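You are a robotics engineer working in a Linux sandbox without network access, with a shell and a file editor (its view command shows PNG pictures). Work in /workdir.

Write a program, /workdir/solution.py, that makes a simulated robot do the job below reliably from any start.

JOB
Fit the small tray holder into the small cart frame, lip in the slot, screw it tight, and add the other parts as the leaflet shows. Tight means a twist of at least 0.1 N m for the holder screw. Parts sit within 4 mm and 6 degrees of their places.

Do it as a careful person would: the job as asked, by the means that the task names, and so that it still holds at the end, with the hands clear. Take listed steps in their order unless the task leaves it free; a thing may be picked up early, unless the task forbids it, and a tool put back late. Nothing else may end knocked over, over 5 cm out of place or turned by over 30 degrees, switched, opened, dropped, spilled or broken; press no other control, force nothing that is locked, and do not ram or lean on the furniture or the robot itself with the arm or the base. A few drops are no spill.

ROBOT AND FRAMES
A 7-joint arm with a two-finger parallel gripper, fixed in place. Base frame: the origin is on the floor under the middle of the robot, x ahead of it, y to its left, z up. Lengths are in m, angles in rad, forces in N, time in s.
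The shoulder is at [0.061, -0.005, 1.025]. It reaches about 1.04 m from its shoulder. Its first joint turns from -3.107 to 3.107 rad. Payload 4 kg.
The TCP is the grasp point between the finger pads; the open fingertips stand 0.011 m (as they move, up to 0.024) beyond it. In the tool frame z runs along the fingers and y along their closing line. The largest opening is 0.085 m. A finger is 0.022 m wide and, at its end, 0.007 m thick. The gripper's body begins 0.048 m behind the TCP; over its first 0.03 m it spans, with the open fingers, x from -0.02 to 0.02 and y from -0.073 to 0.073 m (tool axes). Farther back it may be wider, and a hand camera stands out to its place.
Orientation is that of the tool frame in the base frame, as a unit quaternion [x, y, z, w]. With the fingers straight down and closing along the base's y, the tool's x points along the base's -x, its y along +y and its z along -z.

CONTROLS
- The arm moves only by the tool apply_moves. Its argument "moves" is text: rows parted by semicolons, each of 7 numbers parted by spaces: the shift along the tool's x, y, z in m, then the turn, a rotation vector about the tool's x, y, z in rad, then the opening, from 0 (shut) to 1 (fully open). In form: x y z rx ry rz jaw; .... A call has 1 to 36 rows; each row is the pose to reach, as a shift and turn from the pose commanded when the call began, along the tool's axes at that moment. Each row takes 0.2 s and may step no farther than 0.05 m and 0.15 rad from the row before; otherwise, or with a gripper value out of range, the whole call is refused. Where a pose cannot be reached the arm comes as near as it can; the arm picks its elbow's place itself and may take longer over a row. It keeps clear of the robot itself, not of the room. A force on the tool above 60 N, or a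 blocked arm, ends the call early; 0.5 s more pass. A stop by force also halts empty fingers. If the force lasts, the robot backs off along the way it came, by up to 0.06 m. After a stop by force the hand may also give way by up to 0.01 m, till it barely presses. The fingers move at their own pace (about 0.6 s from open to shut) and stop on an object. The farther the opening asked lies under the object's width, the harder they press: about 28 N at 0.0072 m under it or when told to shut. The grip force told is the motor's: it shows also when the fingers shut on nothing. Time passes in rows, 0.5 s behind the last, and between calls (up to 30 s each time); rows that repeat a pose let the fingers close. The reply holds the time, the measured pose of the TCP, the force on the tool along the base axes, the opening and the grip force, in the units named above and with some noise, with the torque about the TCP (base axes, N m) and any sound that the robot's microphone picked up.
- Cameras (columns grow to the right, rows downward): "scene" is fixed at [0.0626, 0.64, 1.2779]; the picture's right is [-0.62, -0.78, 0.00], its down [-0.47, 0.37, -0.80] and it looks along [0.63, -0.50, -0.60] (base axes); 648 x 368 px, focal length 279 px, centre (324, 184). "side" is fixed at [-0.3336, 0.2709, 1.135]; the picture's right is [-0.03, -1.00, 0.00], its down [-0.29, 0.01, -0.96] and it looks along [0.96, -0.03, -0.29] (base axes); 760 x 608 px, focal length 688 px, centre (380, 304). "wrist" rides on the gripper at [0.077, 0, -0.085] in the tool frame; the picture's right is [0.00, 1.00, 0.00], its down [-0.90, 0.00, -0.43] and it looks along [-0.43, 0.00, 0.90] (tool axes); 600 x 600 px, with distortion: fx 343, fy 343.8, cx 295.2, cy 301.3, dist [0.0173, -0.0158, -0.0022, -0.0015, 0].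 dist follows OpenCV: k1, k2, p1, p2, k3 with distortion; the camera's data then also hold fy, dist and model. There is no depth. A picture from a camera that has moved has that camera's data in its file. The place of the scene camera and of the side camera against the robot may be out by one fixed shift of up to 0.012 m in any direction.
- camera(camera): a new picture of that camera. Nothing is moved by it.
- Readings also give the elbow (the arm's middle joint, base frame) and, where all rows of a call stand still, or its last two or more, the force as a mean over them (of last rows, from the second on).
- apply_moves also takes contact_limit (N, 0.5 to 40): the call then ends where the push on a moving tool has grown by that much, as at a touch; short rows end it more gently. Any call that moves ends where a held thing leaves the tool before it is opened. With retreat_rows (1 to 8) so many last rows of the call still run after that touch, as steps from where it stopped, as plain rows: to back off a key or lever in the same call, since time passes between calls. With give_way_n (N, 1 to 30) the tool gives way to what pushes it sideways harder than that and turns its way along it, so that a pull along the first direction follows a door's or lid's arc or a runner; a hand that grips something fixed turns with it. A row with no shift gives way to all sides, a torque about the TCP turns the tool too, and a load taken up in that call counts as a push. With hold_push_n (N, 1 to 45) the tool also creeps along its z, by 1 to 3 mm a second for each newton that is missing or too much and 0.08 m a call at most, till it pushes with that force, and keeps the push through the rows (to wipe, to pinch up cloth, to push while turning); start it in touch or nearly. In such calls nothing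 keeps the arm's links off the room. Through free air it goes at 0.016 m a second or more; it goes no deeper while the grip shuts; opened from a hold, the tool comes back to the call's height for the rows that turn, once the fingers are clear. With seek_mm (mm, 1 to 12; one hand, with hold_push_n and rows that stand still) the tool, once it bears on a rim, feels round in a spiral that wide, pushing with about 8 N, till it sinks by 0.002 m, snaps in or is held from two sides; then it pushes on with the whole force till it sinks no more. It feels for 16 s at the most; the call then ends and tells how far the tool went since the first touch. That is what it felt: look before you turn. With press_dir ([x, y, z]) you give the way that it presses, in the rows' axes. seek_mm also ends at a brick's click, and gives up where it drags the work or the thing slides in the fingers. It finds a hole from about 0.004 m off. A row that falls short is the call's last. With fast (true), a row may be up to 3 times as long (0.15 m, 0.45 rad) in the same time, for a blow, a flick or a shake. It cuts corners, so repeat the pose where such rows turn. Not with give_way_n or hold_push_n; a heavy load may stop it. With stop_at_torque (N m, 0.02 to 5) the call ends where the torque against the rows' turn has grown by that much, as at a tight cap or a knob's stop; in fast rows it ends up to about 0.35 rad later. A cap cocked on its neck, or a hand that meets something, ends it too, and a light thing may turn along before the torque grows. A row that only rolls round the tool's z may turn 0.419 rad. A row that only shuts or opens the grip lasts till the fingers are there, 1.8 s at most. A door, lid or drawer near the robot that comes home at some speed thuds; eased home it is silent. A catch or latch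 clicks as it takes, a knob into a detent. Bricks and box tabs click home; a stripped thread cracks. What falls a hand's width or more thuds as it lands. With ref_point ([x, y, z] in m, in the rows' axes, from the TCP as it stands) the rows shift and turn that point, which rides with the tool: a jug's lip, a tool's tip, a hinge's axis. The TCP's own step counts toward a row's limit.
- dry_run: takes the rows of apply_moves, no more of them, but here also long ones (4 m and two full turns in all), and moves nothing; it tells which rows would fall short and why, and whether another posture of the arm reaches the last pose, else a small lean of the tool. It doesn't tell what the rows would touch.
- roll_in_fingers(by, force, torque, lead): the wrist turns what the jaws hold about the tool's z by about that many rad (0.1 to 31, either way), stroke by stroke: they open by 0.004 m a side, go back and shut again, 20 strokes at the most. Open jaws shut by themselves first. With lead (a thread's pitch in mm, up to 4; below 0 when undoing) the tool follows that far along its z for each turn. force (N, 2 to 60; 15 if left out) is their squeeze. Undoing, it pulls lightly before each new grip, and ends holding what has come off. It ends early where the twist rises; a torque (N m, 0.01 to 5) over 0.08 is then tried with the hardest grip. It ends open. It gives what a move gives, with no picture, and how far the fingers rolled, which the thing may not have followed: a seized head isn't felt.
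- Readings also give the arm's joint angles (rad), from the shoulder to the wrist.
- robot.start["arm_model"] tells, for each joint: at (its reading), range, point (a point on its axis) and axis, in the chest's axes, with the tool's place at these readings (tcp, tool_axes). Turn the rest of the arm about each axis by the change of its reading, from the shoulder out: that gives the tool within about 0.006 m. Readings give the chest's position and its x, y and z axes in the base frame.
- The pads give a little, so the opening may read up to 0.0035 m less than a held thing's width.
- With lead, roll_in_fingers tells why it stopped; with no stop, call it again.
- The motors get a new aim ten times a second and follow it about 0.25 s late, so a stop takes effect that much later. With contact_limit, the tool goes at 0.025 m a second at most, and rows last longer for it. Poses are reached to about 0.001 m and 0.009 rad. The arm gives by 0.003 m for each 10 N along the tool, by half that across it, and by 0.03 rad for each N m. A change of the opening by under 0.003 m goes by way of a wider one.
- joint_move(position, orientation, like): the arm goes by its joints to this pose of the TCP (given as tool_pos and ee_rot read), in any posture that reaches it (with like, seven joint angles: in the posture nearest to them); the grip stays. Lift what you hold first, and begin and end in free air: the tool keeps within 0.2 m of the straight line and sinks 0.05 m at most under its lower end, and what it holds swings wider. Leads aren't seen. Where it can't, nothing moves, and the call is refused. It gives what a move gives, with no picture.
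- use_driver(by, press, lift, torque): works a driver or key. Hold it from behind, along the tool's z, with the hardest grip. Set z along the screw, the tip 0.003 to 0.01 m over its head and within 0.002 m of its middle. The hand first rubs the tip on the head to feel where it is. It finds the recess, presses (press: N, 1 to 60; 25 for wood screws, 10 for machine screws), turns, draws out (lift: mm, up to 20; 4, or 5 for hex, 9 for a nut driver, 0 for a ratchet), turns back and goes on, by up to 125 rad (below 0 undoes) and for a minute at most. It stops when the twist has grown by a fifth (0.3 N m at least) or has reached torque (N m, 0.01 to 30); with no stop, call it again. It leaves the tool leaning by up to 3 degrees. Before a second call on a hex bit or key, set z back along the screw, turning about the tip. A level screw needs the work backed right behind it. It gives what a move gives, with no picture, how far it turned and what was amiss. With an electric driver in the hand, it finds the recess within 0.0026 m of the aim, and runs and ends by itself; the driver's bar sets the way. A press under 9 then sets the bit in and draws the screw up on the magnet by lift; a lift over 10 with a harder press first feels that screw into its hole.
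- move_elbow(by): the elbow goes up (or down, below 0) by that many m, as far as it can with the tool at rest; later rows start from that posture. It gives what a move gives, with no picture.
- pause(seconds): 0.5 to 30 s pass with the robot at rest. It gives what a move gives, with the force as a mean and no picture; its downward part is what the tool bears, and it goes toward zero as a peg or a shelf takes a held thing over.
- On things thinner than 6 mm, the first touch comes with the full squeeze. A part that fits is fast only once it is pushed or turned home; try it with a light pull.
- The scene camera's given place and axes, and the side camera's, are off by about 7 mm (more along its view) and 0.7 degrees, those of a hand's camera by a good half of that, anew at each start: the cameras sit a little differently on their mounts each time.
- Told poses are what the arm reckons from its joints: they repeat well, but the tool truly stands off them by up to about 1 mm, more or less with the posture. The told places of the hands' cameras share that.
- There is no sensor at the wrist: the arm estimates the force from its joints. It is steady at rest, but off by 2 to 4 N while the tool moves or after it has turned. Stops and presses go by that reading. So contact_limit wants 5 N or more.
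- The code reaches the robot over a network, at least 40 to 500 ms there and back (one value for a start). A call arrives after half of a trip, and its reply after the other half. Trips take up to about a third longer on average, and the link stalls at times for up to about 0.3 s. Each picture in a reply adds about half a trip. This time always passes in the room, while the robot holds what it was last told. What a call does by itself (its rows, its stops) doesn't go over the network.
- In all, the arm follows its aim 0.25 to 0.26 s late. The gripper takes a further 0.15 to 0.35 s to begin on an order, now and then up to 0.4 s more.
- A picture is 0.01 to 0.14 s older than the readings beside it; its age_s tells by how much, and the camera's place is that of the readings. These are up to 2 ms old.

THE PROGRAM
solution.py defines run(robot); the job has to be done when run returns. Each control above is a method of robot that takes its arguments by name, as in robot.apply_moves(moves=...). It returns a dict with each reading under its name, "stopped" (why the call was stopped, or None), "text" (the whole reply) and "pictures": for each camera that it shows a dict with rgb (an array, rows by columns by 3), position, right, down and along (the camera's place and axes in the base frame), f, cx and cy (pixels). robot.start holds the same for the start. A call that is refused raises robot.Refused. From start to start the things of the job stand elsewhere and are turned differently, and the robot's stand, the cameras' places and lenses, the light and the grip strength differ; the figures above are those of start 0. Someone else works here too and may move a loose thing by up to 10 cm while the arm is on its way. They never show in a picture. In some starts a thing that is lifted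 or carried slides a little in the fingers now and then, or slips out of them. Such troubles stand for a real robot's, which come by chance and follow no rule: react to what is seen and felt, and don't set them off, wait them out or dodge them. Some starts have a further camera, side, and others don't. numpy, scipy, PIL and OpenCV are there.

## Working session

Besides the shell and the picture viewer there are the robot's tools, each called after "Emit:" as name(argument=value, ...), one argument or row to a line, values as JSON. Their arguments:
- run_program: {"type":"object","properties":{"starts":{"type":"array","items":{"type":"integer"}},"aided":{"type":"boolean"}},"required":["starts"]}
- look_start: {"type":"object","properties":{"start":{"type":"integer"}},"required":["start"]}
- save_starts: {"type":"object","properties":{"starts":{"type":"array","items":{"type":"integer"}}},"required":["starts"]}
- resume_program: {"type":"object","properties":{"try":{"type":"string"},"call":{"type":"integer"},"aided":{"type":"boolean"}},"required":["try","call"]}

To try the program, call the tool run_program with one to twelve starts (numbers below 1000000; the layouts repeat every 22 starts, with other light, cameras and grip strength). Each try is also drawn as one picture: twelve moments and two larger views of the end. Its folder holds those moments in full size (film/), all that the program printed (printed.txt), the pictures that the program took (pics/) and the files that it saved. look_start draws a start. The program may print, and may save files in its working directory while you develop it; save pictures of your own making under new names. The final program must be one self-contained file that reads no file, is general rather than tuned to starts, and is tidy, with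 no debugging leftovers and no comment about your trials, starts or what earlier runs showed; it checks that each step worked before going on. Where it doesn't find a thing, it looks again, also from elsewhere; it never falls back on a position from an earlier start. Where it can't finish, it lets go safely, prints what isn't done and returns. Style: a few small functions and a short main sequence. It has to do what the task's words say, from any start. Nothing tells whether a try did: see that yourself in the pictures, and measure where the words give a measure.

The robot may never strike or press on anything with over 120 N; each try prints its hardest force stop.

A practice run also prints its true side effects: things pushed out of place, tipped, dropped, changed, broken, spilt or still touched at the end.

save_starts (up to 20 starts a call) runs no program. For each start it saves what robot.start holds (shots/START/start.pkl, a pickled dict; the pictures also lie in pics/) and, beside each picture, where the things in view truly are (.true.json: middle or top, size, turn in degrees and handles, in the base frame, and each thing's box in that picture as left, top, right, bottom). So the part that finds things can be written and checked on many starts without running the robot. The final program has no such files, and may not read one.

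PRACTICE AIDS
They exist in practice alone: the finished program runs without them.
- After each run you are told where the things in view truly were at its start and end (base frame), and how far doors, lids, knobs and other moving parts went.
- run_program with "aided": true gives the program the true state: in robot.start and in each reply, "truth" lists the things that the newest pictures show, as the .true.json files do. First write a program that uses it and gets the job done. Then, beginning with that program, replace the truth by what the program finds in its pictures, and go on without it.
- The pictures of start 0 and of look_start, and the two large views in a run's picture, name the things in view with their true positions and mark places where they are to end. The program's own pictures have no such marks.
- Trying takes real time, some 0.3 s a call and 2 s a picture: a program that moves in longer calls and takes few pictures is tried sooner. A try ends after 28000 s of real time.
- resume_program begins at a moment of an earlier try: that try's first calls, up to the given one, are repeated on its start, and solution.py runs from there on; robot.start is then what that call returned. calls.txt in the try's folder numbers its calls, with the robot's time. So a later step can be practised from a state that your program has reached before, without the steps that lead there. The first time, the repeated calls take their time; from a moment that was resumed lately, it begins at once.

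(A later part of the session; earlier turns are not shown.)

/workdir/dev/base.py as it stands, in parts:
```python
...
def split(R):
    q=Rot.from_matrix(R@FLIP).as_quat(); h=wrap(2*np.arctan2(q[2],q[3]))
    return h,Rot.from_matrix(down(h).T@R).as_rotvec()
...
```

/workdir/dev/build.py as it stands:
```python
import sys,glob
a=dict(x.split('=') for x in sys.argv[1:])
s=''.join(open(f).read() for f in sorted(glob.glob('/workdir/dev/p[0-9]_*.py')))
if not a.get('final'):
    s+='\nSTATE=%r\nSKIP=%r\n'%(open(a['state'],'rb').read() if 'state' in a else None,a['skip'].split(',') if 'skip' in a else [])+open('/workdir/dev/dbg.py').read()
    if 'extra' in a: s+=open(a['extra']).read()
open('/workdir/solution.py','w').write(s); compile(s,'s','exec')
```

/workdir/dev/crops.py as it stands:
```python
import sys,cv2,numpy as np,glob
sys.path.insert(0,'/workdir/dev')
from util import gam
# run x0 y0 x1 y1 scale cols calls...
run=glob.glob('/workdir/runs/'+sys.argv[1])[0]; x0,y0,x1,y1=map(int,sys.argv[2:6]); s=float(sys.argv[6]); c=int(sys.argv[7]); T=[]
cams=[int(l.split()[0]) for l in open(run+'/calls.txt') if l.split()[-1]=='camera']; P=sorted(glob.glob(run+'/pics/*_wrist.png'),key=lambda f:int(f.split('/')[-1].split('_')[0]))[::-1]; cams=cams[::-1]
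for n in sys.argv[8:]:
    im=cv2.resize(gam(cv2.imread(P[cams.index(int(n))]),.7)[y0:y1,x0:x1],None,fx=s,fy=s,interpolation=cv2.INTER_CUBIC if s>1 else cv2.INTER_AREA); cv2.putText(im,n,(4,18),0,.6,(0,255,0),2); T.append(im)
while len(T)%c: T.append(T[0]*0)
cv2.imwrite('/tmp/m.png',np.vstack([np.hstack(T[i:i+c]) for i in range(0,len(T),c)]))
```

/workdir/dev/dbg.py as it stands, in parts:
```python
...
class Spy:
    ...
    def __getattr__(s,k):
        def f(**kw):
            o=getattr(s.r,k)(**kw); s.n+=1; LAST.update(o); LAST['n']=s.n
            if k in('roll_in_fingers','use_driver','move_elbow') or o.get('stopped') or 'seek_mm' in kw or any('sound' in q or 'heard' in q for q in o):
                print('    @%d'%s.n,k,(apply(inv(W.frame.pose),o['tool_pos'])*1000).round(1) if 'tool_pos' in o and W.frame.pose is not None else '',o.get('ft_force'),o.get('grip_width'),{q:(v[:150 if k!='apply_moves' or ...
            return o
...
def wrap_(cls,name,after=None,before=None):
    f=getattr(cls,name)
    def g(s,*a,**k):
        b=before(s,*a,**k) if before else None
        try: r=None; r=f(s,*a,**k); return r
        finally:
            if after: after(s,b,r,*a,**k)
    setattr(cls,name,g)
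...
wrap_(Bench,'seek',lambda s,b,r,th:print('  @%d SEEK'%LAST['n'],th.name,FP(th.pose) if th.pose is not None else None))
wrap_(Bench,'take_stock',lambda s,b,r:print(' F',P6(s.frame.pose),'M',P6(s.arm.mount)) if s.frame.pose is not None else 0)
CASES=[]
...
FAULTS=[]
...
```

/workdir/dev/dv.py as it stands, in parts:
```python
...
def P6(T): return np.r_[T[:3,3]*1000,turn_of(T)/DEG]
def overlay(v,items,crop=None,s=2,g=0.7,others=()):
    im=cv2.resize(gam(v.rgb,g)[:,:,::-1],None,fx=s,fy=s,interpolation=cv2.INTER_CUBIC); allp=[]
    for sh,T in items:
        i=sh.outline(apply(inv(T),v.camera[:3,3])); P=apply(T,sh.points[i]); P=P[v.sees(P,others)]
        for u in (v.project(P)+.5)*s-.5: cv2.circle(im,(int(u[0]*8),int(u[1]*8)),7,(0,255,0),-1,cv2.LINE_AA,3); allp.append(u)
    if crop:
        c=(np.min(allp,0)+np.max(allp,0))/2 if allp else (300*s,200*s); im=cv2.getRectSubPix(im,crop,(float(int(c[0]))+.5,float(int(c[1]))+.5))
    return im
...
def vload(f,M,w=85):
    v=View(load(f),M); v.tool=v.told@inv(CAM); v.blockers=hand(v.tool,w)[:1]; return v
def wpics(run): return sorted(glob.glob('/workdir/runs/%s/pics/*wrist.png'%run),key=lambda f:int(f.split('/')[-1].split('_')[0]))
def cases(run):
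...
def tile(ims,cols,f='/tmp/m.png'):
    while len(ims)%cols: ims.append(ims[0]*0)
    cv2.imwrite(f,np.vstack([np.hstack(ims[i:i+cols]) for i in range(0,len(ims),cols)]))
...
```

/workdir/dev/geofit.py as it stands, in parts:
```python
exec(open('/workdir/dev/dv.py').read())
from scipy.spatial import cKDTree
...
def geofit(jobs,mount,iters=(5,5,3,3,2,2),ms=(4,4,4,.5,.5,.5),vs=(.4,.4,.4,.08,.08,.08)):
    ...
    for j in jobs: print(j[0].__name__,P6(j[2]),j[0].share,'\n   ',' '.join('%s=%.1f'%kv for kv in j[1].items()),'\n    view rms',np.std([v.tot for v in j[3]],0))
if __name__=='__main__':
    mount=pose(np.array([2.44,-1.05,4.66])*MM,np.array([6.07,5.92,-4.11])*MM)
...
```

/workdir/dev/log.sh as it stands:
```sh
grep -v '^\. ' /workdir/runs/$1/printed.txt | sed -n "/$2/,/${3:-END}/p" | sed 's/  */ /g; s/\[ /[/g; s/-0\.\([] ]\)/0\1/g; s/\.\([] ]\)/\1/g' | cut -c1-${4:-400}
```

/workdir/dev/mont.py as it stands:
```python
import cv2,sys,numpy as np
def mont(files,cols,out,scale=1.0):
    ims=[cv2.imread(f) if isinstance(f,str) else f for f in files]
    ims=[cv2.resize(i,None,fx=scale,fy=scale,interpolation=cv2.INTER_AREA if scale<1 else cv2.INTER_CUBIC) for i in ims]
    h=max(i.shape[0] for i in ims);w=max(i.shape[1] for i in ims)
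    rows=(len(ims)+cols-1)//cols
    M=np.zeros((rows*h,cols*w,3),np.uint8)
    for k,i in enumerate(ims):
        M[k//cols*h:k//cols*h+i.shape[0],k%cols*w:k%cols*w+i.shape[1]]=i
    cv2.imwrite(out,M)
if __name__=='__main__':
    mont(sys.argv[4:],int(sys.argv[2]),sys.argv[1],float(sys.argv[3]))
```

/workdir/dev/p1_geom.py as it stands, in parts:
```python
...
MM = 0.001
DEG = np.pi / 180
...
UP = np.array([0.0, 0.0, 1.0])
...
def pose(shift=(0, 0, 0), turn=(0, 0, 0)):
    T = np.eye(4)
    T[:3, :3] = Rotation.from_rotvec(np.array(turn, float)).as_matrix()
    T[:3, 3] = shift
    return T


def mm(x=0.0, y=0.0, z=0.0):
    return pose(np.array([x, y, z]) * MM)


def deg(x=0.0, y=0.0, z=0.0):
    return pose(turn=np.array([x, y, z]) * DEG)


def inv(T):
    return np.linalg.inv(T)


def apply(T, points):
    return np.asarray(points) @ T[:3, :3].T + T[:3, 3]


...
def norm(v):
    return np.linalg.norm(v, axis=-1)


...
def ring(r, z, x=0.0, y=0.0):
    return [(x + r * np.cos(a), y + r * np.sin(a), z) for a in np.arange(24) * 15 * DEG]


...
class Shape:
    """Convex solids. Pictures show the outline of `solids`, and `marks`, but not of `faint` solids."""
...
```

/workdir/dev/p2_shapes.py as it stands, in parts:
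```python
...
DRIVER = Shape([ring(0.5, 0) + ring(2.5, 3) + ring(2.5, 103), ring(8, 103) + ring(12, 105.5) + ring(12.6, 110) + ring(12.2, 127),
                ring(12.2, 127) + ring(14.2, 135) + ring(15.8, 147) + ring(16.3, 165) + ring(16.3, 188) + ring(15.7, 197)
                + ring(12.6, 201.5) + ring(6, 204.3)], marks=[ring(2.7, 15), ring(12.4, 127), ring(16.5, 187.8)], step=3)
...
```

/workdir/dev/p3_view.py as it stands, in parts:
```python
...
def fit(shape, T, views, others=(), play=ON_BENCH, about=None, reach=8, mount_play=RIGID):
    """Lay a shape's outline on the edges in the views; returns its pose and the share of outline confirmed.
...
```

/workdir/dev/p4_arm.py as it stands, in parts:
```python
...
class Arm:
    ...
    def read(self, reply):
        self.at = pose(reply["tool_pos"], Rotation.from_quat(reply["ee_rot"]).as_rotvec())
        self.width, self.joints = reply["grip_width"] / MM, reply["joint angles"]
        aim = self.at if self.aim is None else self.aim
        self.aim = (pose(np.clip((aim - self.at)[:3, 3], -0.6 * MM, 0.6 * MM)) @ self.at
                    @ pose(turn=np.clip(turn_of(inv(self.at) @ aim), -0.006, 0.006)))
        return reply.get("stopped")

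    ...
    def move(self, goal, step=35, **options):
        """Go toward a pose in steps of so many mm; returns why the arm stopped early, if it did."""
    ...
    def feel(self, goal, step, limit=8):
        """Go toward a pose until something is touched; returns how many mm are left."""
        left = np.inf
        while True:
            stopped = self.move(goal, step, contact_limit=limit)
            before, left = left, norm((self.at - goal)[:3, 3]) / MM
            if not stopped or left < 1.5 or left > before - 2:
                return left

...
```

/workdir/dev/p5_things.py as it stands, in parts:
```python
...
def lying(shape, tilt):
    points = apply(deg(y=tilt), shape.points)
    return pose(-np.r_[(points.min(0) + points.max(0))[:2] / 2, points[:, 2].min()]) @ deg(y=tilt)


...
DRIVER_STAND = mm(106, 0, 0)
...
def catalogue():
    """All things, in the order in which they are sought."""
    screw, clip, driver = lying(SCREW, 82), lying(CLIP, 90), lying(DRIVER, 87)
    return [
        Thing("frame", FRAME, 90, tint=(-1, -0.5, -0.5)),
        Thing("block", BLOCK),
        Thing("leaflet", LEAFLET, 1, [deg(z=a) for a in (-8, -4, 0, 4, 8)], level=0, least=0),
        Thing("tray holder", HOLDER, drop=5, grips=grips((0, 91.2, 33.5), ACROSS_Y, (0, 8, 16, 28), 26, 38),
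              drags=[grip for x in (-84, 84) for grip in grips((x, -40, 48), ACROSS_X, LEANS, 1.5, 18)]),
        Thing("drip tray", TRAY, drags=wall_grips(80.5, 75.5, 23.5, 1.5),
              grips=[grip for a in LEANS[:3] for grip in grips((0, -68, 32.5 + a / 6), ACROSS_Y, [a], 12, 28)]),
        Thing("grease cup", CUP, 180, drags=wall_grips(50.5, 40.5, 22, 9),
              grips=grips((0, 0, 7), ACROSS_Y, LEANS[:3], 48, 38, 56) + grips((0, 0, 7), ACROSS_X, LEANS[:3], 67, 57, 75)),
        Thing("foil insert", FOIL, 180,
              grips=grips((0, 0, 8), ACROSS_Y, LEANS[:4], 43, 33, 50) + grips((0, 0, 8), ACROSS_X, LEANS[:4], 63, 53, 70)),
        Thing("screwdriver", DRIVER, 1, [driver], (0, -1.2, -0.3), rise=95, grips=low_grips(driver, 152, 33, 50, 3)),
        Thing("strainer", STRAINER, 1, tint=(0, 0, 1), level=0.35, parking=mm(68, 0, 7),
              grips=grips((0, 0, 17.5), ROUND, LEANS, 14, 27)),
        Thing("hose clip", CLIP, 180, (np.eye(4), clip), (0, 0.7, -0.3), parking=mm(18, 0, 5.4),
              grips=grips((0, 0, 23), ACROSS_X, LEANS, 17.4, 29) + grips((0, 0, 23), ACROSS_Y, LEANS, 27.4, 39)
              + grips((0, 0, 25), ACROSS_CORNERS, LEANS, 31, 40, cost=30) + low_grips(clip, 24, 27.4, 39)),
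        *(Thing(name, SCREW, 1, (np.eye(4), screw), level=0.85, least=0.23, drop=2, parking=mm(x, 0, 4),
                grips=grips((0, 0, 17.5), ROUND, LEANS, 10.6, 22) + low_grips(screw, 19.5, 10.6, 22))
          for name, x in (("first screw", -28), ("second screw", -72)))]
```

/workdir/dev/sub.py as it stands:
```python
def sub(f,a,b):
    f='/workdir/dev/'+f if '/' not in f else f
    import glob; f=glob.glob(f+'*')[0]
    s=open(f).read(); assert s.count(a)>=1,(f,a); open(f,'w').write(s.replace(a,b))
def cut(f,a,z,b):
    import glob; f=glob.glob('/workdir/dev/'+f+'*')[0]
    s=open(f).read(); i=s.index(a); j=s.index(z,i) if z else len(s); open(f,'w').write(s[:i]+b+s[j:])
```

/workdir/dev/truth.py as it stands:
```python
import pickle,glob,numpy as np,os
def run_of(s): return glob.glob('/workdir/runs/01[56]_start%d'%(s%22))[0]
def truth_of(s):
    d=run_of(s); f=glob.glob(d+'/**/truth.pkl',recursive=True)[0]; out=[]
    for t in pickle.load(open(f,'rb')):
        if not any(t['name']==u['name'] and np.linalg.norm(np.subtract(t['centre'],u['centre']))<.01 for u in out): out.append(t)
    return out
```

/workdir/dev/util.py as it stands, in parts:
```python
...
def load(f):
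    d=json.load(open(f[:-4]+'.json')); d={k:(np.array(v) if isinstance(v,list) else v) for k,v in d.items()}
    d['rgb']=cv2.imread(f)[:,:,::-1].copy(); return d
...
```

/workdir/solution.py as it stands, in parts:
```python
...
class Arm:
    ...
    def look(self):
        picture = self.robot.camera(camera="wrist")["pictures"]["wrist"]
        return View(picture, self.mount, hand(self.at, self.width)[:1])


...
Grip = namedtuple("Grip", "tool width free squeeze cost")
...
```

```bash
cd /workdir; python - <<'E'
exec(open('/workdir/dev/sub.py').read())
sub('p5_','lying(DRIVER, 87)','mm(z=-2) @ lying(DRIVER, 86.7)')
sub('p4_',"""            stopped = self.move(goal, step, contact_limit=limit)
            before, left = left, norm((self.at - goal)[:3, 3]) / MM
            if not stopped or left < 1.5 or left > before - 2:""","""            self.move(goal, step, contact_limit=limit)
            before, left = left, norm((self.at - goal)[:3, 3]) / MM
            if left < 1.5 or left > before - 2:""")
exec(open('/workdir/dev/dv.py').read())
R=mm(z=-2) @ lying(DRIVER, 86.7); print(P6(R))
for c in cases('030_start13')+cases('030_start17'):
    if c.name=='screwdriver' and c.kind=='confirm':
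        T0=pose((c.T[0,3],c.T[1,3],.74+R[2,3]),np.arctan2(c.T[1,2],c.T[0,2])*UP)@deg(y=86.7)
        v=c.view(); T,s=fit(DRIVER,T0,[v],c.others,(4,4,0,0,0,5),reach=12)
        T2,s2=fit(DRIVER,T,[v],c.others,(4,4,4,2,2,2),about=pose(apply(T,(0,0,.15))),reach=5)
        print(c.n,c.kind,'%.2f'%s,P6(inv(T0)@T),'%.2f'%s2,P6(inv(T)@T2))
E
python dev/build.py state=runs/030_start13/state_146.pkl
```

```text
[-102.14    0.      5.27    0.     86.7     0.  ]
151 confirm 0.93 [ 0.03  0.35  0.49  0.29 -0.   -0.02] 0.93 [ 0.46 -0.02  0.04 -0.01 -0.3  -0.17]
166 confirm 0.91 [ 0.03  0.48  0.5   0.29  0.   -0.02] 0.91 [ 0.48 -0.05  0.   -0.02 -0.25  0.34]
182 confirm 0.90 [ 0.03  0.6   0.54  0.38 -0.   -0.02] 0.93 [ 0.76 -0.03 -0.03 -0.02 -0.32  1.44]
197 confirm 0.90 [ 0.02  0.48  0.3   0.31  0.   -0.02] 0.89 [ 0.36 -0.01  0.05 -0.   -0.29 -0.03]
201 confirm 0.85 [-0.04  0.74 -0.71  0.41 -0.   -0.02] 0.84 [ 0.64 -0.03 -0.06 -0.01 -0.29  0.13]
228 confirm 0.93 [-0.23 -1.37 -4.02  0.04  0.   -0.  ] 0.91 [ 0.27  0.    0.14  0.   -0.33  1.17]
244 confirm 0.92 [ 0.04  0.27  0.74  0.33  0.   -0.02] 0.92 [ 0.27  0.    0.07  0.   -0.26  1.5 ]
166 confirm 0.94 [ 0.01  0.41  0.13  0.34 -0.   -0.02] 0.93 [-0.15 -0.01  0.18  0.   -0.12  0.21]
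180 confirm 0.93 [ 0.01  0.52  0.19  0.24 -0.   -0.01] 0.94 [-0.28 -0.01  0.23 -0.01 -0.1   0.3 ]
195 confirm 0.93 [ 0.01  0.16  0.09  0.23  0.   -0.01] 0.94 [-0.2  -0.03  0.17 -0.01 -0.09  0.08]
210 confirm 0.93 [ 0.   -0.17  0.05  0.08  0.   -0.  ] 0.96 [-0.34  0.02  0.27  0.01 -0.11 -0.39]
224 confirm 0.93 [-0.02  0.41 -0.28  0.24  0.   -0.01] 0.95 [-0.28 -0.04  0.28 -0.02 -0.15 -0.17]
```

Emit:
resume_program(
  try="030_start13",
  call=146,
  aided=true,
)

```text
start 13: the program ran to its end; ended at 1613 s after 414 calls; force stops 0; side effects: none; picture: runs/031_start13/film.png
truly, at the start (base frame, m): small tray holder middle [0.429, 0.17, 0.769], turned -99.0 degrees; grease cup middle [0.39, -0.352, 0.755], turned 111.0 degrees; foil insert middle [0.388, -0.53, 0.756], turned 151.0 degrees; small drip tray middle [0.628, -0.449, 0.763], turned 37.0 degrees; drain strainer middle [0.696, 0.019, 0.754], turned 121.0 degrees; holder screw middle [0.499, -0.063, 0.751], turned -177.0 degrees; holder screw middle [0.572, 0.08, 0.751], turned 92.0 degrees; hose clip middle [0.683, 0.283, 0.757], turned 109.0 degrees; cross screwdriver middle [0.467, 0.324, 0.755], turned -10.0 degrees
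truly, at the end (base frame, m): small tray holder middle [0.527, -0.106, 0.816], turned -90.0 degrees; grease cup middle [0.39, -0.352, 0.755], turned 111.0 degrees; foil insert middle [0.388, -0.53, 0.756], turned 151.0 degrees; small drip tray middle [0.628, -0.449, 0.763], turned 37.0 degrees; drain strainer middle [0.696, 0.019, 0.754], turned 121.0 degrees; holder screw middle [0.43, -0.048, 0.82], turned 118.0 degrees; holder screw middle [0.43, -0.164, 0.82], turned 57.0 degrees; hose clip middle [0.683, 0.283, 0.757], turned 109.0 degrees; cross screwdriver middle [0.536, -0.21, 0.827], turned -173.0 degrees; grease catcher leaflet middle [0.854, -0.17, 0.873], turned -90.0 degrees
                                                                                                                                                                                                                                                                                                                                                                                                                                                                                                                                                                                                                                                                                                                                                                                                                                                                                                                                                                                                                                                                                                                                                                                                                                                                                                                                                                                                                                                                                                                                                                                                                                                                                                                                                                  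                                                                                                                                                                                                                                                                                                                                                                                                                                                                                                                                                                        
END calls 559 cpu 44 ['@196 the screwdriver does not sit as it should', '@292 the screwdriver is not to be seen', '@379 the screwdriver is not to be seen', '@469 the screwdriver is not to be seen', '@559 the screwdriver is not to be seen', 'CRASH']
```

```bash
cd /workdir; sh dev/log.sh 031_start13 "== tighten" "SEEK" | grep -v "match\|move_elbow" | head -50;  grep camera runs/031_start13/calls.txt | awk '$1>145 && $1<215{printf $1" "}'; head -3 runs/031_start13/calls.txt
```

```text
== tighten the screws @146 t=0 cpu=1
 @0 pick screwdriver [-411.3 37.6 7.2] y-101 t86.5 roll/lean [-55 0 52] w 33
 @150 confirm screwdriver 0.75 moved [0 0.6 0.8 0.4 0 0 ] [-410.9 36.7 7.2] y-101 t86.5 TRUE d[0.3 2.3 1.5] t0
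 @154 confirm screwdriver 0.69 moved [0 0.2 -0.3 0.5 0 0 ] [-410.6 37 7.2] y-101 t86.5 TRUE d[0.9 1.9 1.5] t1
 w 33.2 f 35.9
 @156 place [106 0 0] y-60 t0.0 roll/lean [53 0 -35]
 @160 hold screwdriver w33.2 ['0.62', '0.78', '0.66', '0.49', '0.56'] [0.2 0 -0.1 -0.1 -0.1 0 ] USED [1.5 -0.6 -1.2 -0.5 -0.3 0.6] TRUE d[-1 3.1 -0.2] t87
 @162 hold screwdriver w33.2 ['0.80', '0.84', '0.65', '0.51', '0.69'] [-0.2 0.3 0 0.1 0 0 ] TRUE d[-0.7 3.2 -0.3] t86
 @162 confirm frame 0.95 moved [0.1 0.6 0 0 0 0 ] [0 0 0] y-0 t0.0 
 release at [106.3 -0.2 0.7] y-60 t0.1
 @168 confirm screwdriver 0.88 moved [-0.5 0.3 0.4 1.8 0 0.6] [106 0.6 0.4] y-59 t1.8 TRUE d[-1.1 2.3 -0.5] t87
 @169 pick screwdriver [106 0.6 0.4] y-59 t1.8 roll/lean [54 -2 0] w 33
 @172 confirm screwdriver 0.62 moved [0.5 -0.1 0 0 0.1 3.4] [106.2 0.1 0.4] y-56 t1.8 TRUE d[-1.4 3 -0.5] t87
 @176 confirm screwdriver 0.67 moved [-0.6 -0.6 0 0 0.2 6.6] [105.3 0.3 0.4] y-49 t1.8 TRUE d[-0.8 3.1 -0.5] t87
 w 32.4 f 35.5
 @180 hold screwdriver w32.4 ['0.61', '0.80', '0.85', '0.40', '0.35'] [-0.1 1 0.1 0.3 0 0 ] USED [0.6 1.6 2.1 0.5 -0.8 -0.6] TRUE d[2.7 1.7 -1.8] t87
 @182 hold screwdriver w32.4 ['0.74', '0.78', '0.77', '0.42', '0.39'] [0 -0.2 0 0 0 0 ] TRUE d[2 2.3 -2.5] t87
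 @183 place [105.3 0.3 0.4] y-49 t1.8 roll/lean [58 -1 0]
 @185 hold screwdriver w32.4 ['0.78', '0.81', '0.82', '0.47', '0.32'] [0 -0.9 -0.1 -0.3 0 0 ] TRUE d[-0.7 2.2 -1.9] t86
 @187 hold screwdriver w32.4 ['0.74', '0.82', '0.82', '0.47', '0.30'] [-0.2 -0.8 -0.1 -0.2 0 0 ] TRUE d[-0.7 3.1 -2.3] t86
 @187 confirm frame 0.95 moved [-0.2 -0.4 0 0 0 0 ] [0 0 0] y0 t0.0 
 release at [106.8 1.1 2.5] y-49 t2.1
 @195 confirm screwdriver 0.63 moved [0.8 4.9 0.2 1.6 0.3 -2.7] [109.6 2.9 0.8] y-52 t3.4 TRUE d[-2.9 3.3 -0.8] t85
 @196 FAULT the screwdriver does not sit as it should
 @292 FAULT the screwdriver is not to be seen
 @292 SEEK screwdriver None
150 154 160 162 168 172 176 180 182 185 187 195 201 203 205 208 210 212 1 7.7 s joint_move
2 8.8 s pause
3 8.9 s camera
```

```bash
cd /workdir; sed -n '176,197p' runs/031_start13/calls.txt | tr '\n' ';'; sh dev/log.sh 031_start13 "@176" "@196" 700; sh dev/log.sh 031_start13 "@196" "@292" | grep match | head; python dev/crops.py '031_start13' 0 0 600 600 .6 4 168 172 176 180 182 195 201 203
```

```text
176 665.9 s camera;177 670.6 s apply_moves;178 671.8 s apply_moves;179 675.0 s apply_moves;180 675.1 s camera;181 677.3 s apply_moves;182 677.5 s camera;183 679.5 s apply_moves;184 682.8 s apply_moves;185 682.9 s camera;186 685.1 s apply_moves;187 685.2 s camera;188 686.6 s apply_moves;189 692.4 s apply_moves;190 697.2 s apply_moves;191 698.2 s apply_moves;192 699.9 s apply_moves;193 701.9 s apply_moves;194 702.9 s apply_moves;195 703.0 s camera;196 704.1 s apply_moves;197 704.9 s apply_moves; @176 confirm screwdriver 0.67 moved [-0.6 -0.6 0 0 0.2 6.6] [105.3 0.3 0.4] y-49 t1.8 TRUE d[-0.8 3.1 -0.5] t87
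 w 32.4 f 35.5
 @180 hold screwdriver w32.4 ['0.61', '0.80', '0.85', '0.40', '0.35'] [-0.1 1 0.1 0.3 0 0 ] USED [0.6 1.6 2.1 0.5 -0.8 -0.6] TRUE d[2.7 1.7 -1.8] t87
 @182 hold screwdriver w32.4 ['0.74', '0.78', '0.77', '0.42', '0.39'] [0 -0.2 0 0 0 0 ] TRUE d[2 2.3 -2.5] t87
 @183 place [105.3 0.3 0.4] y-49 t1.8 roll/lean [58 -1 0]
 @185 hold screwdriver w32.4 ['0.78', '0.81', '0.82', '0.47', '0.32'] [0 -0.9 -0.1 -0.3 0 0 ] TRUE d[-0.7 2.2 -1.9] t86
 @187 hold screwdriver w32.4 ['0.74', '0.82', '0.82', '0.47', '0.30'] [-0.2 -0.8 -0.1 -0.2 0 0 ] TRUE d[-0.7 3.1 -2.3] t86
 @187 confirm frame 0.95 moved [-0.2 -0.4 0 0 0 0 ] [0 0 0] y0 t0.0 
 release at [106.8 1.1 2.5] y-49 t2.1
 @195 confirm screwdriver 0.63 moved [0.8 4.9 0.2 1.6 0.3 -2.7] [109.6 2.9 0.8] y-52 t3.4 TRUE d[-2.9 3.3 -0.8] t85
 @196 FAULT the screwdriver does not sit as it should
 match screwdriver [75.8 84.3 5.3] y-89 t86.7 0.39/0.15 alt 0.20/0.16
 match screwdriver [368.8 240.3 5.3] y179 t86.7 0.48/0.15 alt 0.08/0.15
 match screwdriver [380.8 240.5 5.3] y179 t86.7 0.36/0.15 alt 0.16/0.15
 match screwdriver [380.8 240.5 5.3] y179 t86.7 0.36/0.15 alt 0.16/0.15
 match screwdriver [393.2 301.9 5.3] y-161 t86.7 0.20/0.43 alt 0.14/0.40
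 match screwdriver [190 430 5.3] y-83 t86.7 0.22/0.30 alt 0.21/0.29
 match screwdriver [190 430 5.3] y-83 t86.7 0.22/0.30 alt 0.21/0.29
 match screwdriver [190 430 5.3] y-83 t86.7 0.22/0.30 alt 0.21/0.29
 match screwdriver [77.5 209 5.3] y14 t86.7 0.22/0.31 alt 0.22/0.29
 match screwdriver [77.5 209 5.3] y14 t86.7 0.22/0.30 alt 0.22/0.29
```

View /tmp/m.png

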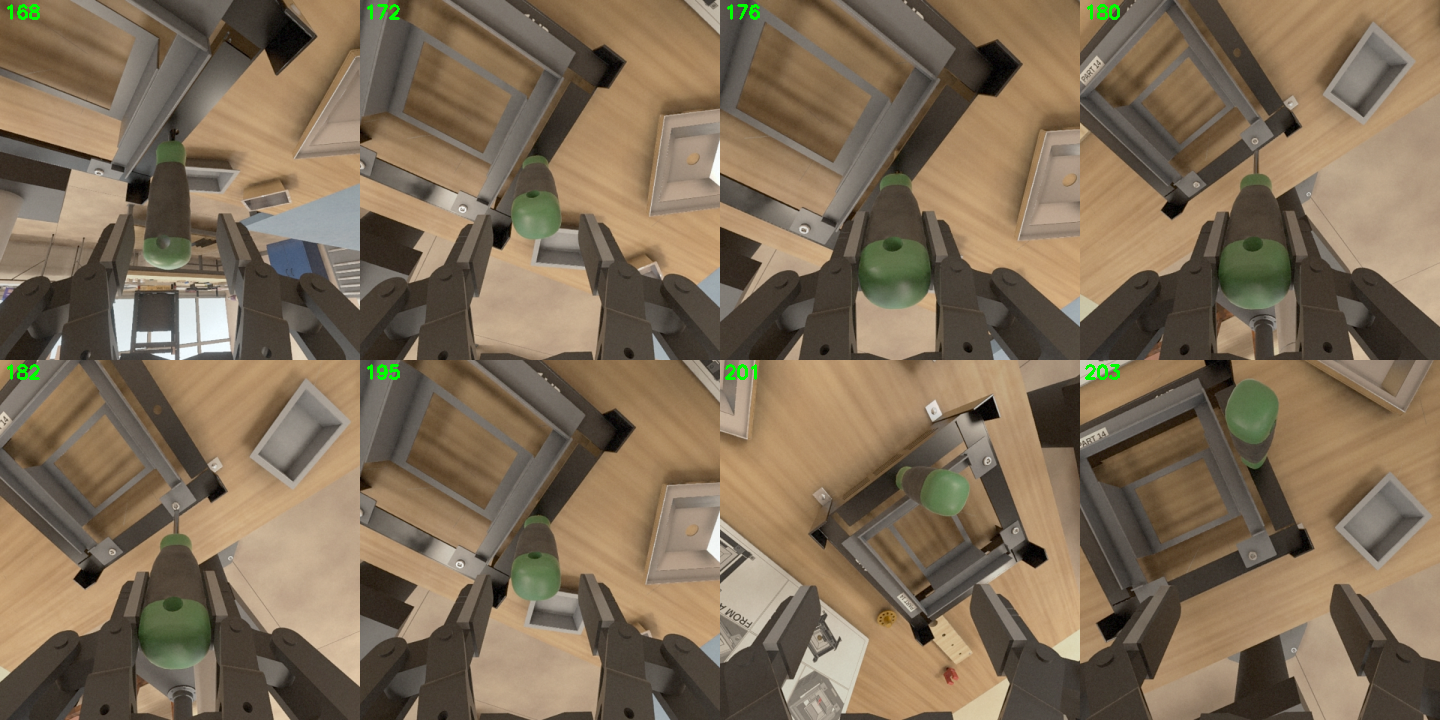

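```bash
cd /workdir; python - <<'E'
exec(open('/workdir/dev/sub.py').read())
sub('dbg.py',"""            o=getattr(s.r,k)(**kw); s.n+=1""","""            try: o=getattr(s.r,k)(**kw)
            except s.Refused as e: print('  @%d REFUSED'%s.n,k,e); FAULTS.append('@%d refused %s'%(s.n,k)); raise
            s.n+=1""")
sub('dbg.py',"""wrap_(Bench,'take_stock'""","""def _stop(s,th):
    if len(FAULTS)>=MAXF: raise RuntimeError('dev stop')
wrap_(Bench,'seek',None,_stop)
wrap_(Bench,'take_stock'""")
sub('build.py',"""s+='\\nSTATE""","""s+='\\nMAXF=%s'%a.get('maxf',4)+'\\nSTATE""")
E
cat > dev/from_case.py <<'E'
# usage: from_case.py RUN N < body  -> builds solution.py that restores the case at call N and runs body(w)
import sys,pickle,subprocess
run,n=sys.argv[1],int(sys.argv[2])
c=[c for c in pickle.load(open('/workdir/runs/%s/cases.pkl'%run,'rb')) if c['n']<=n][-1]
open('/tmp/x.py','w').write('''
CASE=pickle.loads(%r)
%s
def steps(w):
    global W; W=w; c=CASE; w.arm.mount[:]=c['mount']; w.robot.n=LAST['n']=%d; w.arm.opening=min(85,w.arm.width)
    for t,T in zip(w.things,c['poses']): t.pose=T
    th=next(t for t in w.things if t.name==c['name'])
    if c['kind']=='hold': w.held=th; w.grip=Grip(c['tool'],c['width'],c['width']+18,0,0); w.arm.opening=0
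    return [('x',lambda:body(w))]
'''%(pickle.dumps(c),sys.stdin.read(),n))
subprocess.run('python /workdir/dev/build.py extra=/tmp/x.py',shell=True)
E
python dev/from_case.py 031_start13 182 <<'E'
def body(w):
    arm=w.arm
    for kw in (dict(by=6, press=10, torque=0.35),dict(by=6, press=10, lift=4, torque=0.35)):
        try:
            r=w.robot.use_driver(**kw); print(r['text'][:1500]); arm.read(r); arm.look(); break
        except w.robot.Refused: pass
E
```

```text
(no output)
```

Emit:
resume_program(
  try="031_start13",
  call=182,
  aided=true,
)

```text
start 13: the program ran to its end; ended at 699 s after 3 calls; force stops 0; side effects: gc driver is still touched; picture: runs/032_start13/film.png
truly, at the start (base frame, m): small tray holder middle [0.429, 0.17, 0.769], turned -99.0 degrees; grease cup middle [0.39, -0.352, 0.755], turned 111.0 degrees; foil insert middle [0.388, -0.53, 0.756], turned 151.0 degrees; small drip tray middle [0.628, -0.449, 0.763], turned 37.0 degrees; drain strainer middle [0.696, 0.019, 0.754], turned 121.0 degrees; holder screw middle [0.499, -0.063, 0.751], turned -177.0 degrees; holder screw middle [0.572, 0.08, 0.751], turned 92.0 degrees; hose clip middle [0.683, 0.283, 0.757], turned 109.0 degrees; cross screwdriver middle [0.467, 0.324, 0.755], turned -10.0 degrees
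truly, at the end (base frame, m): small tray holder middle [0.527, -0.106, 0.816], turned -90.0 degrees; grease cup middle [0.39, -0.352, 0.755], turned 111.0 degrees; foil insert middle [0.388, -0.53, 0.756], turned 151.0 degrees; small drip tray middle [0.628, -0.449, 0.763], turned 37.0 degrees; drain strainer middle [0.696, 0.019, 0.754], turned 121.0 degrees; holder screw middle [0.43, -0.048, 0.82], turned 118.0 degrees; holder screw middle [0.43, -0.164, 0.82], turned 27.0 degrees; hose clip middle [0.683, 0.283, 0.757], turned 109.0 degrees; cross screwdriver middle [0.424, -0.165, 0.93], turned -140.0 degrees
                                                                                                                                                                                                                                                                                                                                                                                                                                                                                                                                                                                                                                                                                                                                                                                                                                                                                                                                                                                                                                                                                                                                                                                                                                                                                                                                                                                                                                                                                                                                                                                                                                                                                                                                                                                                                                             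                                                                                                                                                                                                                                                                                                                                                                                                                                                                                                                                                                                                                                                                                                      
END calls 184 cpu 1 ['@182 refused use_driver']
```

```bash
cd /workdir; grep -v '^\. ' runs/032_start13/printed.txt | cut -c1-1200
```

```text
  @182 REFUSED use_driver null is not a number from 0 to 20
    @183 use_driver [  57.1 -103.2  268.5] [-0.7, -1.0, 2.2] 0.0324 {'stopped': 'the twist has grown', 'turned': 1.449}
clock: 698.7
tool_pos: [0.4254, -0.1629, 1.0085]
ee_rot: [-0.178, 0.984, -0.01, 0.006]
ft_force: [-0.7, -1.0, 2.2]
wrist_torque: [0.3, 0.05, 0.16]
grip_width: 0.0324
gripper_force: 35.5
joint angles: [0.112, 0.271, 0.679, 1.723, -0.175, 1.19, -2.173]
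elbow: [0.1759, 0.0059, 1.4289]
chest position: [-0.0001, -0.0, 1.0248]
chest axes: [[1.0, 0.0, 0.0], [0.0, 1.0, 0.0], [0.0, 0.0, 1.0]]
turned: 1.449
stopped: the twist has grown
END calls 184 cpu 1 ['@182 refused use_driver']
```

```bash
cd /workdir; python - <<'E'
exec(open('/workdir/dev/dv.py').read())
C=cases('031_start13'); c=C[-1]; print(c.n)
run='031_start13'
cams=[int(l.split()[0]) for l in open('runs/%s/calls.txt'%run) if l.split()[-1]=='camera'][::-1]; P=wpics(run)[::-1]
V=[vload(P[cams.index(n)],c.mount.copy()) for n in (201,203,205)]
T0=c.F@DRIVER_STAND; mid=pose(apply(T0,DRIVER.middle))
T,s=fit(DRIVER,T0,V,c.others,(5,)*6,mid,reach=16); print(P6(inv(c.F)@T),s)
ims=[overlay(v,[(DRIVER,T)],(300,400),others=c.others) for v in V]
for c in C:
    if c.name=='screwdriver' and c.n in (168,172,176,195):
        v=c.view(); T,s=fit(DRIVER,T0,[v],c.others,(1,1,.5,3,3,0),mid,reach=12); print(c.n,P6(inv(c.F)@T),s); ims.append(overlay(v,[(DRIVER,T)],(300,400),others=c.others,s=1.5))
    if c.n==182:
        v=c.view(); T=c.T; ims.append(overlay(v,[(DRIVER,T)],(300,400),others=c.others,s=1.4))
tile(ims,4)
E
```

```text
195
[108.86   3.61   0.15   2.43  -2.43   9.92] 0.47058823529411764
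168 [106.4    0.49   0.44   0.82  -1.68  -0.02] 0.875968992248062
172 [106.2    2.56   0.13   1.9   -1.43  -0.03] 0.6713286713286714
176 [101.48  -2.02   0.     0.2    0.43  -0.03] 0.5126050420168067
195 [102.83   4.98   0.34   3.16  -0.13   0.03] 0.5740740740740741
```

View /tmp/m.png

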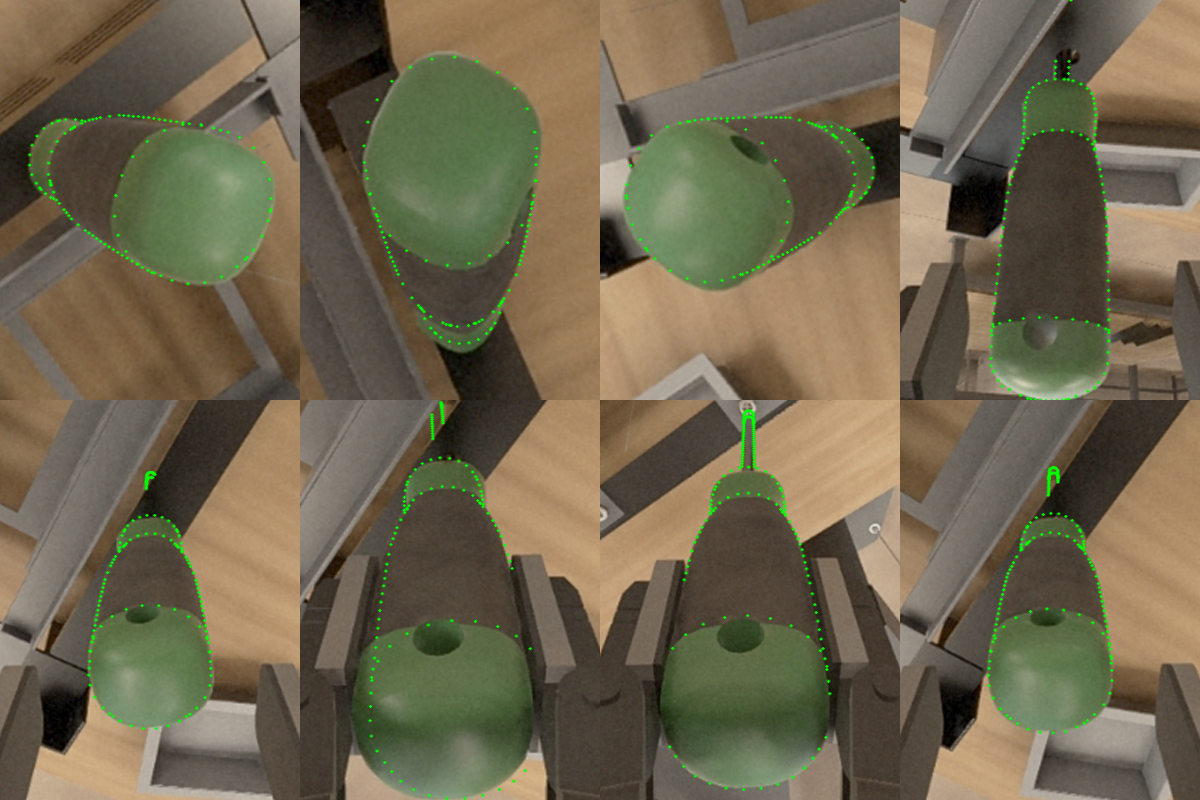

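```bash
cd /workdir; cat > /tmp/g.py <<'E'
exec(open('/workdir/dev/geofit.py').read().split("if __name__")[0])
def drv(p):
    def o(r,z,k=p.kx,n=p.n):
        a=np.arange(24)*15*DEG; c,s=np.cos(a),np.sin(a); q=r/(abs(c)**(n/10)+abs(s)**(n/10))**(10/n)
        return [(k/16*x,y,z) for x,y in zip(q*c,q*s)]
    return Shape([ring(.5, 0) + ring(2.5, 3) + ring(2.5, 104), o(p.a, p.za,p.k2,p.n2) + o(p.b, p.za+2.5,p.k2,p.n2) + o(p.c, 110,p.k2,p.n2) + o(p.d, p.zd,p.k2,p.n2),
   o(p.d, p.zd,p.k2,p.n2) + o(p.e, 135) + o(p.f, 147) + o(p.g, 165)+ o(p.h, 188) + o(p.i, 197) + o(p.k,201.5)+o(6, p.zj)],
   marks=[o(p.d+.2,p.zd,p.k2,p.n2),o(p.h+.2,p.zh),ring(2.7,p.zt)], step=3)
dp=dict(kx=14.2,n=26,k2=15,n2=24,a=8,za=103,b=12,c=12.6,d=12.2,zd=127,e=14.2,f=15.8,g=16.35,h=16.3,i=15.7,k=12.6,zj=204.3,zh=187.8,zt=15)
def vs(run,ns,M,w):
    cams=[int(l.split()[0]) for l in open('runs/%s/calls.txt'%run) if l.split()[-1]=='camera'][::-1]; P=wpics(run)[::-1]
    return [vload(P[cams.index(n)],M,q) for n,q in zip(ns,w)]
C={c.n:c for c in cases('031_start13') if c.name=='screwdriver'}; c=C[150]; M=c.mount.copy()
J=[[drv,dp,mm(z=-2)@c.T,vs('030_start13',(151,155,157,160,201),M,(50,85,85,85,33)),()],
   [drv,dp,C[195].T,vs('031_start13',(195,201,203,205),M,(52,85,85,85)),()],
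   [drv,dp,C[172].T,vs('031_start13',(168,172),M,(50,52)),()],
   ]
PP=(3,3,1,3,3,8)
for it in range(3):
    for j in J: geofit([j],M,(8,5,3,2) if it else (12,8,8,5,5,3),ms=(.01,)*6,vs=(.2,.2,.2,.05,.05,.05))
S=drv(NS(**dp))
for j in J: print(P6(inv(c.F)@j[2]),j[2][2])
tile([overlay(v,[(S,j[2])],(300,400),s=1.5) for j in J for v in j[3]],4)
E
python /tmp/g.py | tail -15
```

```text
mount [-0.04 -1.97  3.25  0.2   0.55  0.46]
drv [ 565.92  305.24  744.33 -120.86   21.52  130.43] [0.97 0.98 0.96 0.98 0.93] 
    kx=16.4 n=27.1 k2=16.0 n2=27.3 a=7.4 za=102.9 b=11.3 c=12.5 d=11.9 zd=127.5 e=13.7 f=15.4 g=15.9 h=15.1 i=15.6 k=12.4 zj=204.7 zh=188.5 zt=15.4 
    view rms [0.01 0.01 0.03 0.   0.   0.01]
mount [-0.03 -1.97  3.25  0.2   0.55  0.46]
drv [ 529.89 -211.15  739.75    2.1    -2.17 -143.16] [0.76 0.77 0.7  0.74] 
    kx=15.2 n=27.0 k2=15.3 n2=27.7 a=7.4 za=102.6 b=12.8 c=13.5 d=12.1 zd=127.4 e=13.7 f=15.7 g=16.0 h=15.1 i=15.7 k=13.2 zj=204.7 zh=188.5 zt=14.6 
    view rms [0.01 0.01 0.01 0.   0.   0.  ]
mount [-0.03 -1.97  3.25  0.2   0.55  0.46]
drv [ 520.03 -216.18  740.4    -3.77   -2.72 -143.48] [0.66 0.79] 
    kx=17.3 n=27.4 k2=17.2 n2=27.7 a=7.4 za=102.3 b=12.9 c=13.3 d=12.2 zd=127.1 e=13.7 f=15.8 g=15.9 h=15.1 i=15.5 k=12.9 zj=204.3 zh=188.5 zt=14.5 
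    view rms [0.01 0.01 0.01 0.   0.   0.  ]
[-411.06   37.84    4.33   77.56   54.12  -71.81] [-0.98  0.16  0.06  0.74]
[105.33   1.87  -0.25   2.37  -0.04 -53.17] [-0.02  0.04  1.    0.74]
[110.36  -7.99   0.4   -0.58  -3.61 -53.51] [0.06 0.02 1.   0.74]
```

View /tmp/m.png

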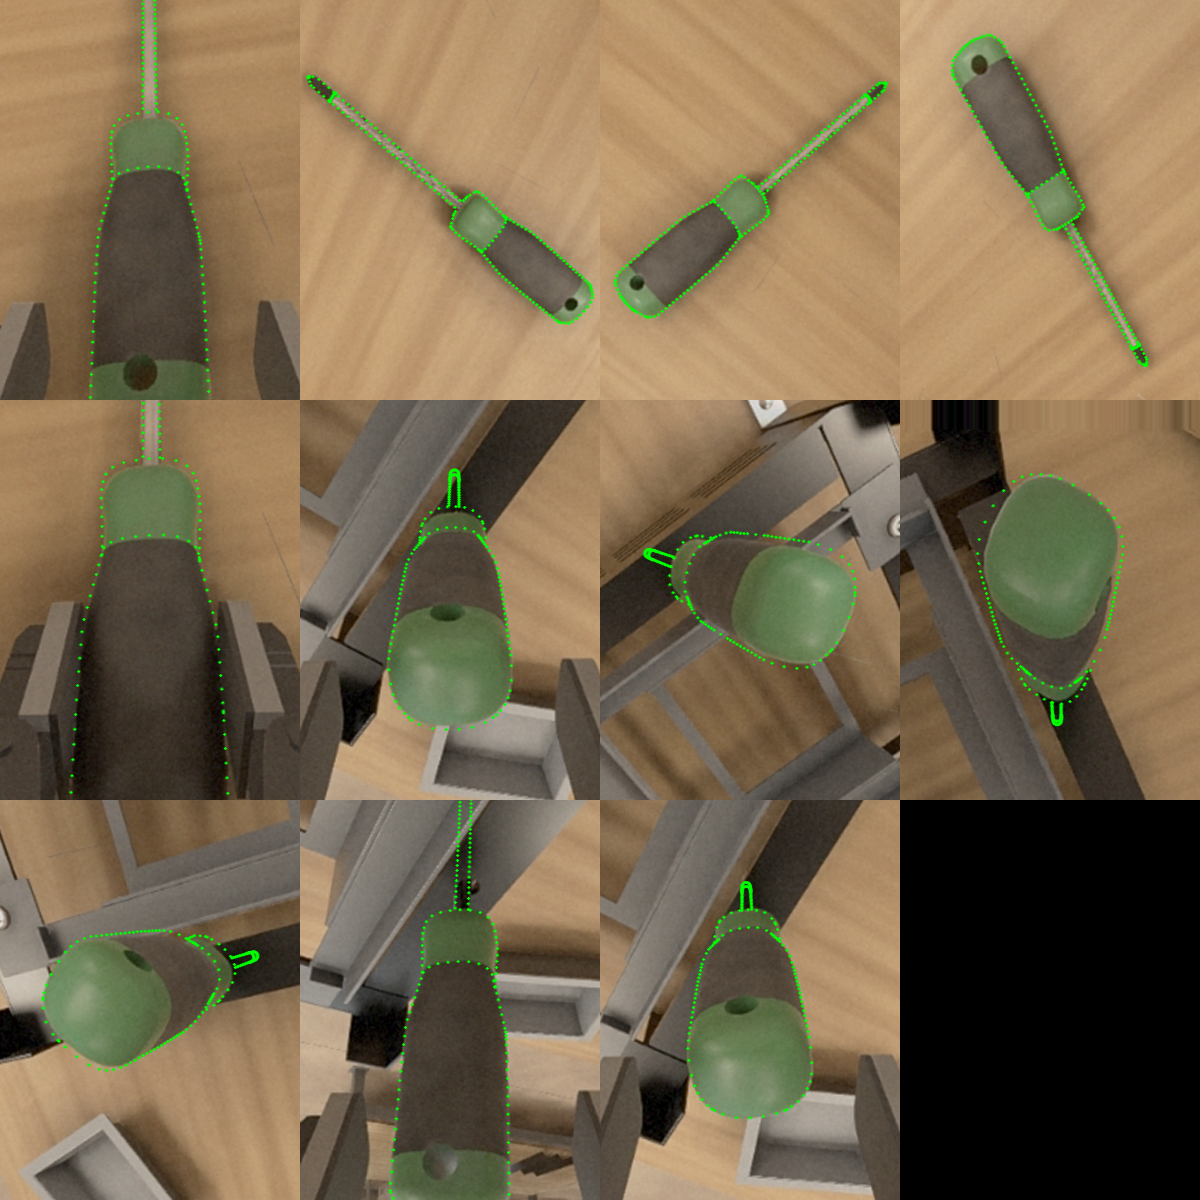

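```bash
cd /workdir; cat > /tmp/g.py <<'E'
exec(open('/workdir/dev/dv.py').read())
def drv(k,n,g):
    def o(r,z):
        a=np.arange(24)*15*DEG; c,s=np.cos(a),np.sin(a); q=g*r/(abs(c)**n+abs(s)**n)**(1/n)
        return [(k*x,y,z) for x,y in zip(q*c,q*s)]
    return Shape([ring(0.5, 0) + ring(2.5, 3) + ring(2.5, 103), o(8, 103) + o(12, 105.5) + o(12.6, 110) + o(12.2, 127),
                o(12.2, 127) + o(14.2, 135) + o(15.8, 147) + o(16.3, 165) + o(16.3, 188) + o(15.7, 197)
                + o(12.6, 201.5) + o(6, 204.3)], marks=[ring(2.7, 15), o(12.4, 127), o(16.5, 187.8)], step=3)
def vs(run,ns,M,w):
    cams=[int(l.split()[0]) for l in open('runs/%s/calls.txt'%run) if l.split()[-1]=='camera'][::-1]; P=wpics(run)[::-1]
    return [vload(P[cams.index(n)],M,q) for n,q in zip(ns,w)]
C={c.n:c for c in cases('031_start13') if c.name=='screwdriver'}; c=C[150]; M=c.mount.copy()
J=[[mm(z=-2)@c.T,vs('030_start13',(151,155,157,160,201),M,(50,85,85,85,33))],
   [C[195].T,vs('031_start13',(195,201,203,205),M,(52,85,85,85))],
   [C[172].T,vs('031_start13',(168,172),M,(50,52))],[C[182].T,[C[182].view()]]]
for k,n,g in [(1,2,1),(.92,2.6,1),(.92,3,1),(.86,2.6,1),(.86,3,1),(.92,2.6,.97),(.92,3,.97),(.97,2.6,.97)]:
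    S=drv(k,n,g); R=[]
    for T,V in J:
        for _ in range(2): T,s=fit(S,T,V,c.others,(2,2,2,3,3,8),pose(apply(T,(0,0,.15))),reach=8)
        R.append((s,T))
    print(k,n,g,np.array([r[0] for r in R]),R[0][1][2]*[57.3,57.3,57.3,1000],P6(inv(c.F)@R[1][1])[:3],P6(inv(c.F)@R[2][1])[:3],P6(inv(C[182].at)@R[3][1])[:3])
E
python /tmp/g.py
```

```text
1 2 1 [0.89 0.56 0.76 0.78] [-56.99   4.84   3.44 744.55] [109.64   4.54   0.77] [106.49   1.68   0.29] [  0.96   1.48 178.34]
0.92 2.6 1 [0.9  0.68 0.81 0.83] [-56.55   8.66   3.22 744.6 ] [105.96   3.44   0.1 ] [106.51   1.17   0.14] [ -0.25   1.51 179.49]
0.92 3 1 [0.91 0.72 0.78 0.82] [-56.83   6.69   2.99 744.64] [106.12   2.49   0.24] [106.43   0.96   0.1 ] [ -0.03   1.45 180.84]
0.86 2.6 1 [0.88 0.6  0.74 0.76] [-56.82   6.53   3.42 744.55] [104.06   5.94  -0.36] [106.65   1.27   0.18] [  0.14   1.5  178.49]
0.86 3 1 [0.89 0.65 0.74 0.75] [-56.7    7.59   3.21 744.59] [104.39   4.74  -0.41] [106.22   1.86  -0.  ] [  0.15   1.53 179.64]
0.92 2.6 0.97 [0.91 0.54 0.79 0.85] [-55.12  15.26   3.58 744.55] [106.97   6.57   0.95] [106.59   1.57   0.37] [ -0.68   1.51 177.82]
0.92 3 0.97 [0.92 0.65 0.8  0.84] [-56.09  11.22   3.37 744.61] [106.14   4.5    0.07] [106.57   1.47   0.26] [ -0.09   1.48 179.16]
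0.97 2.6 0.97 [0.92 0.64 0.81 0.86] [-55.21  14.95   3.41 744.58] [108.92   4.61   0.88] [106.26   2.1    0.32] [ -0.89   1.55 178.49]
```

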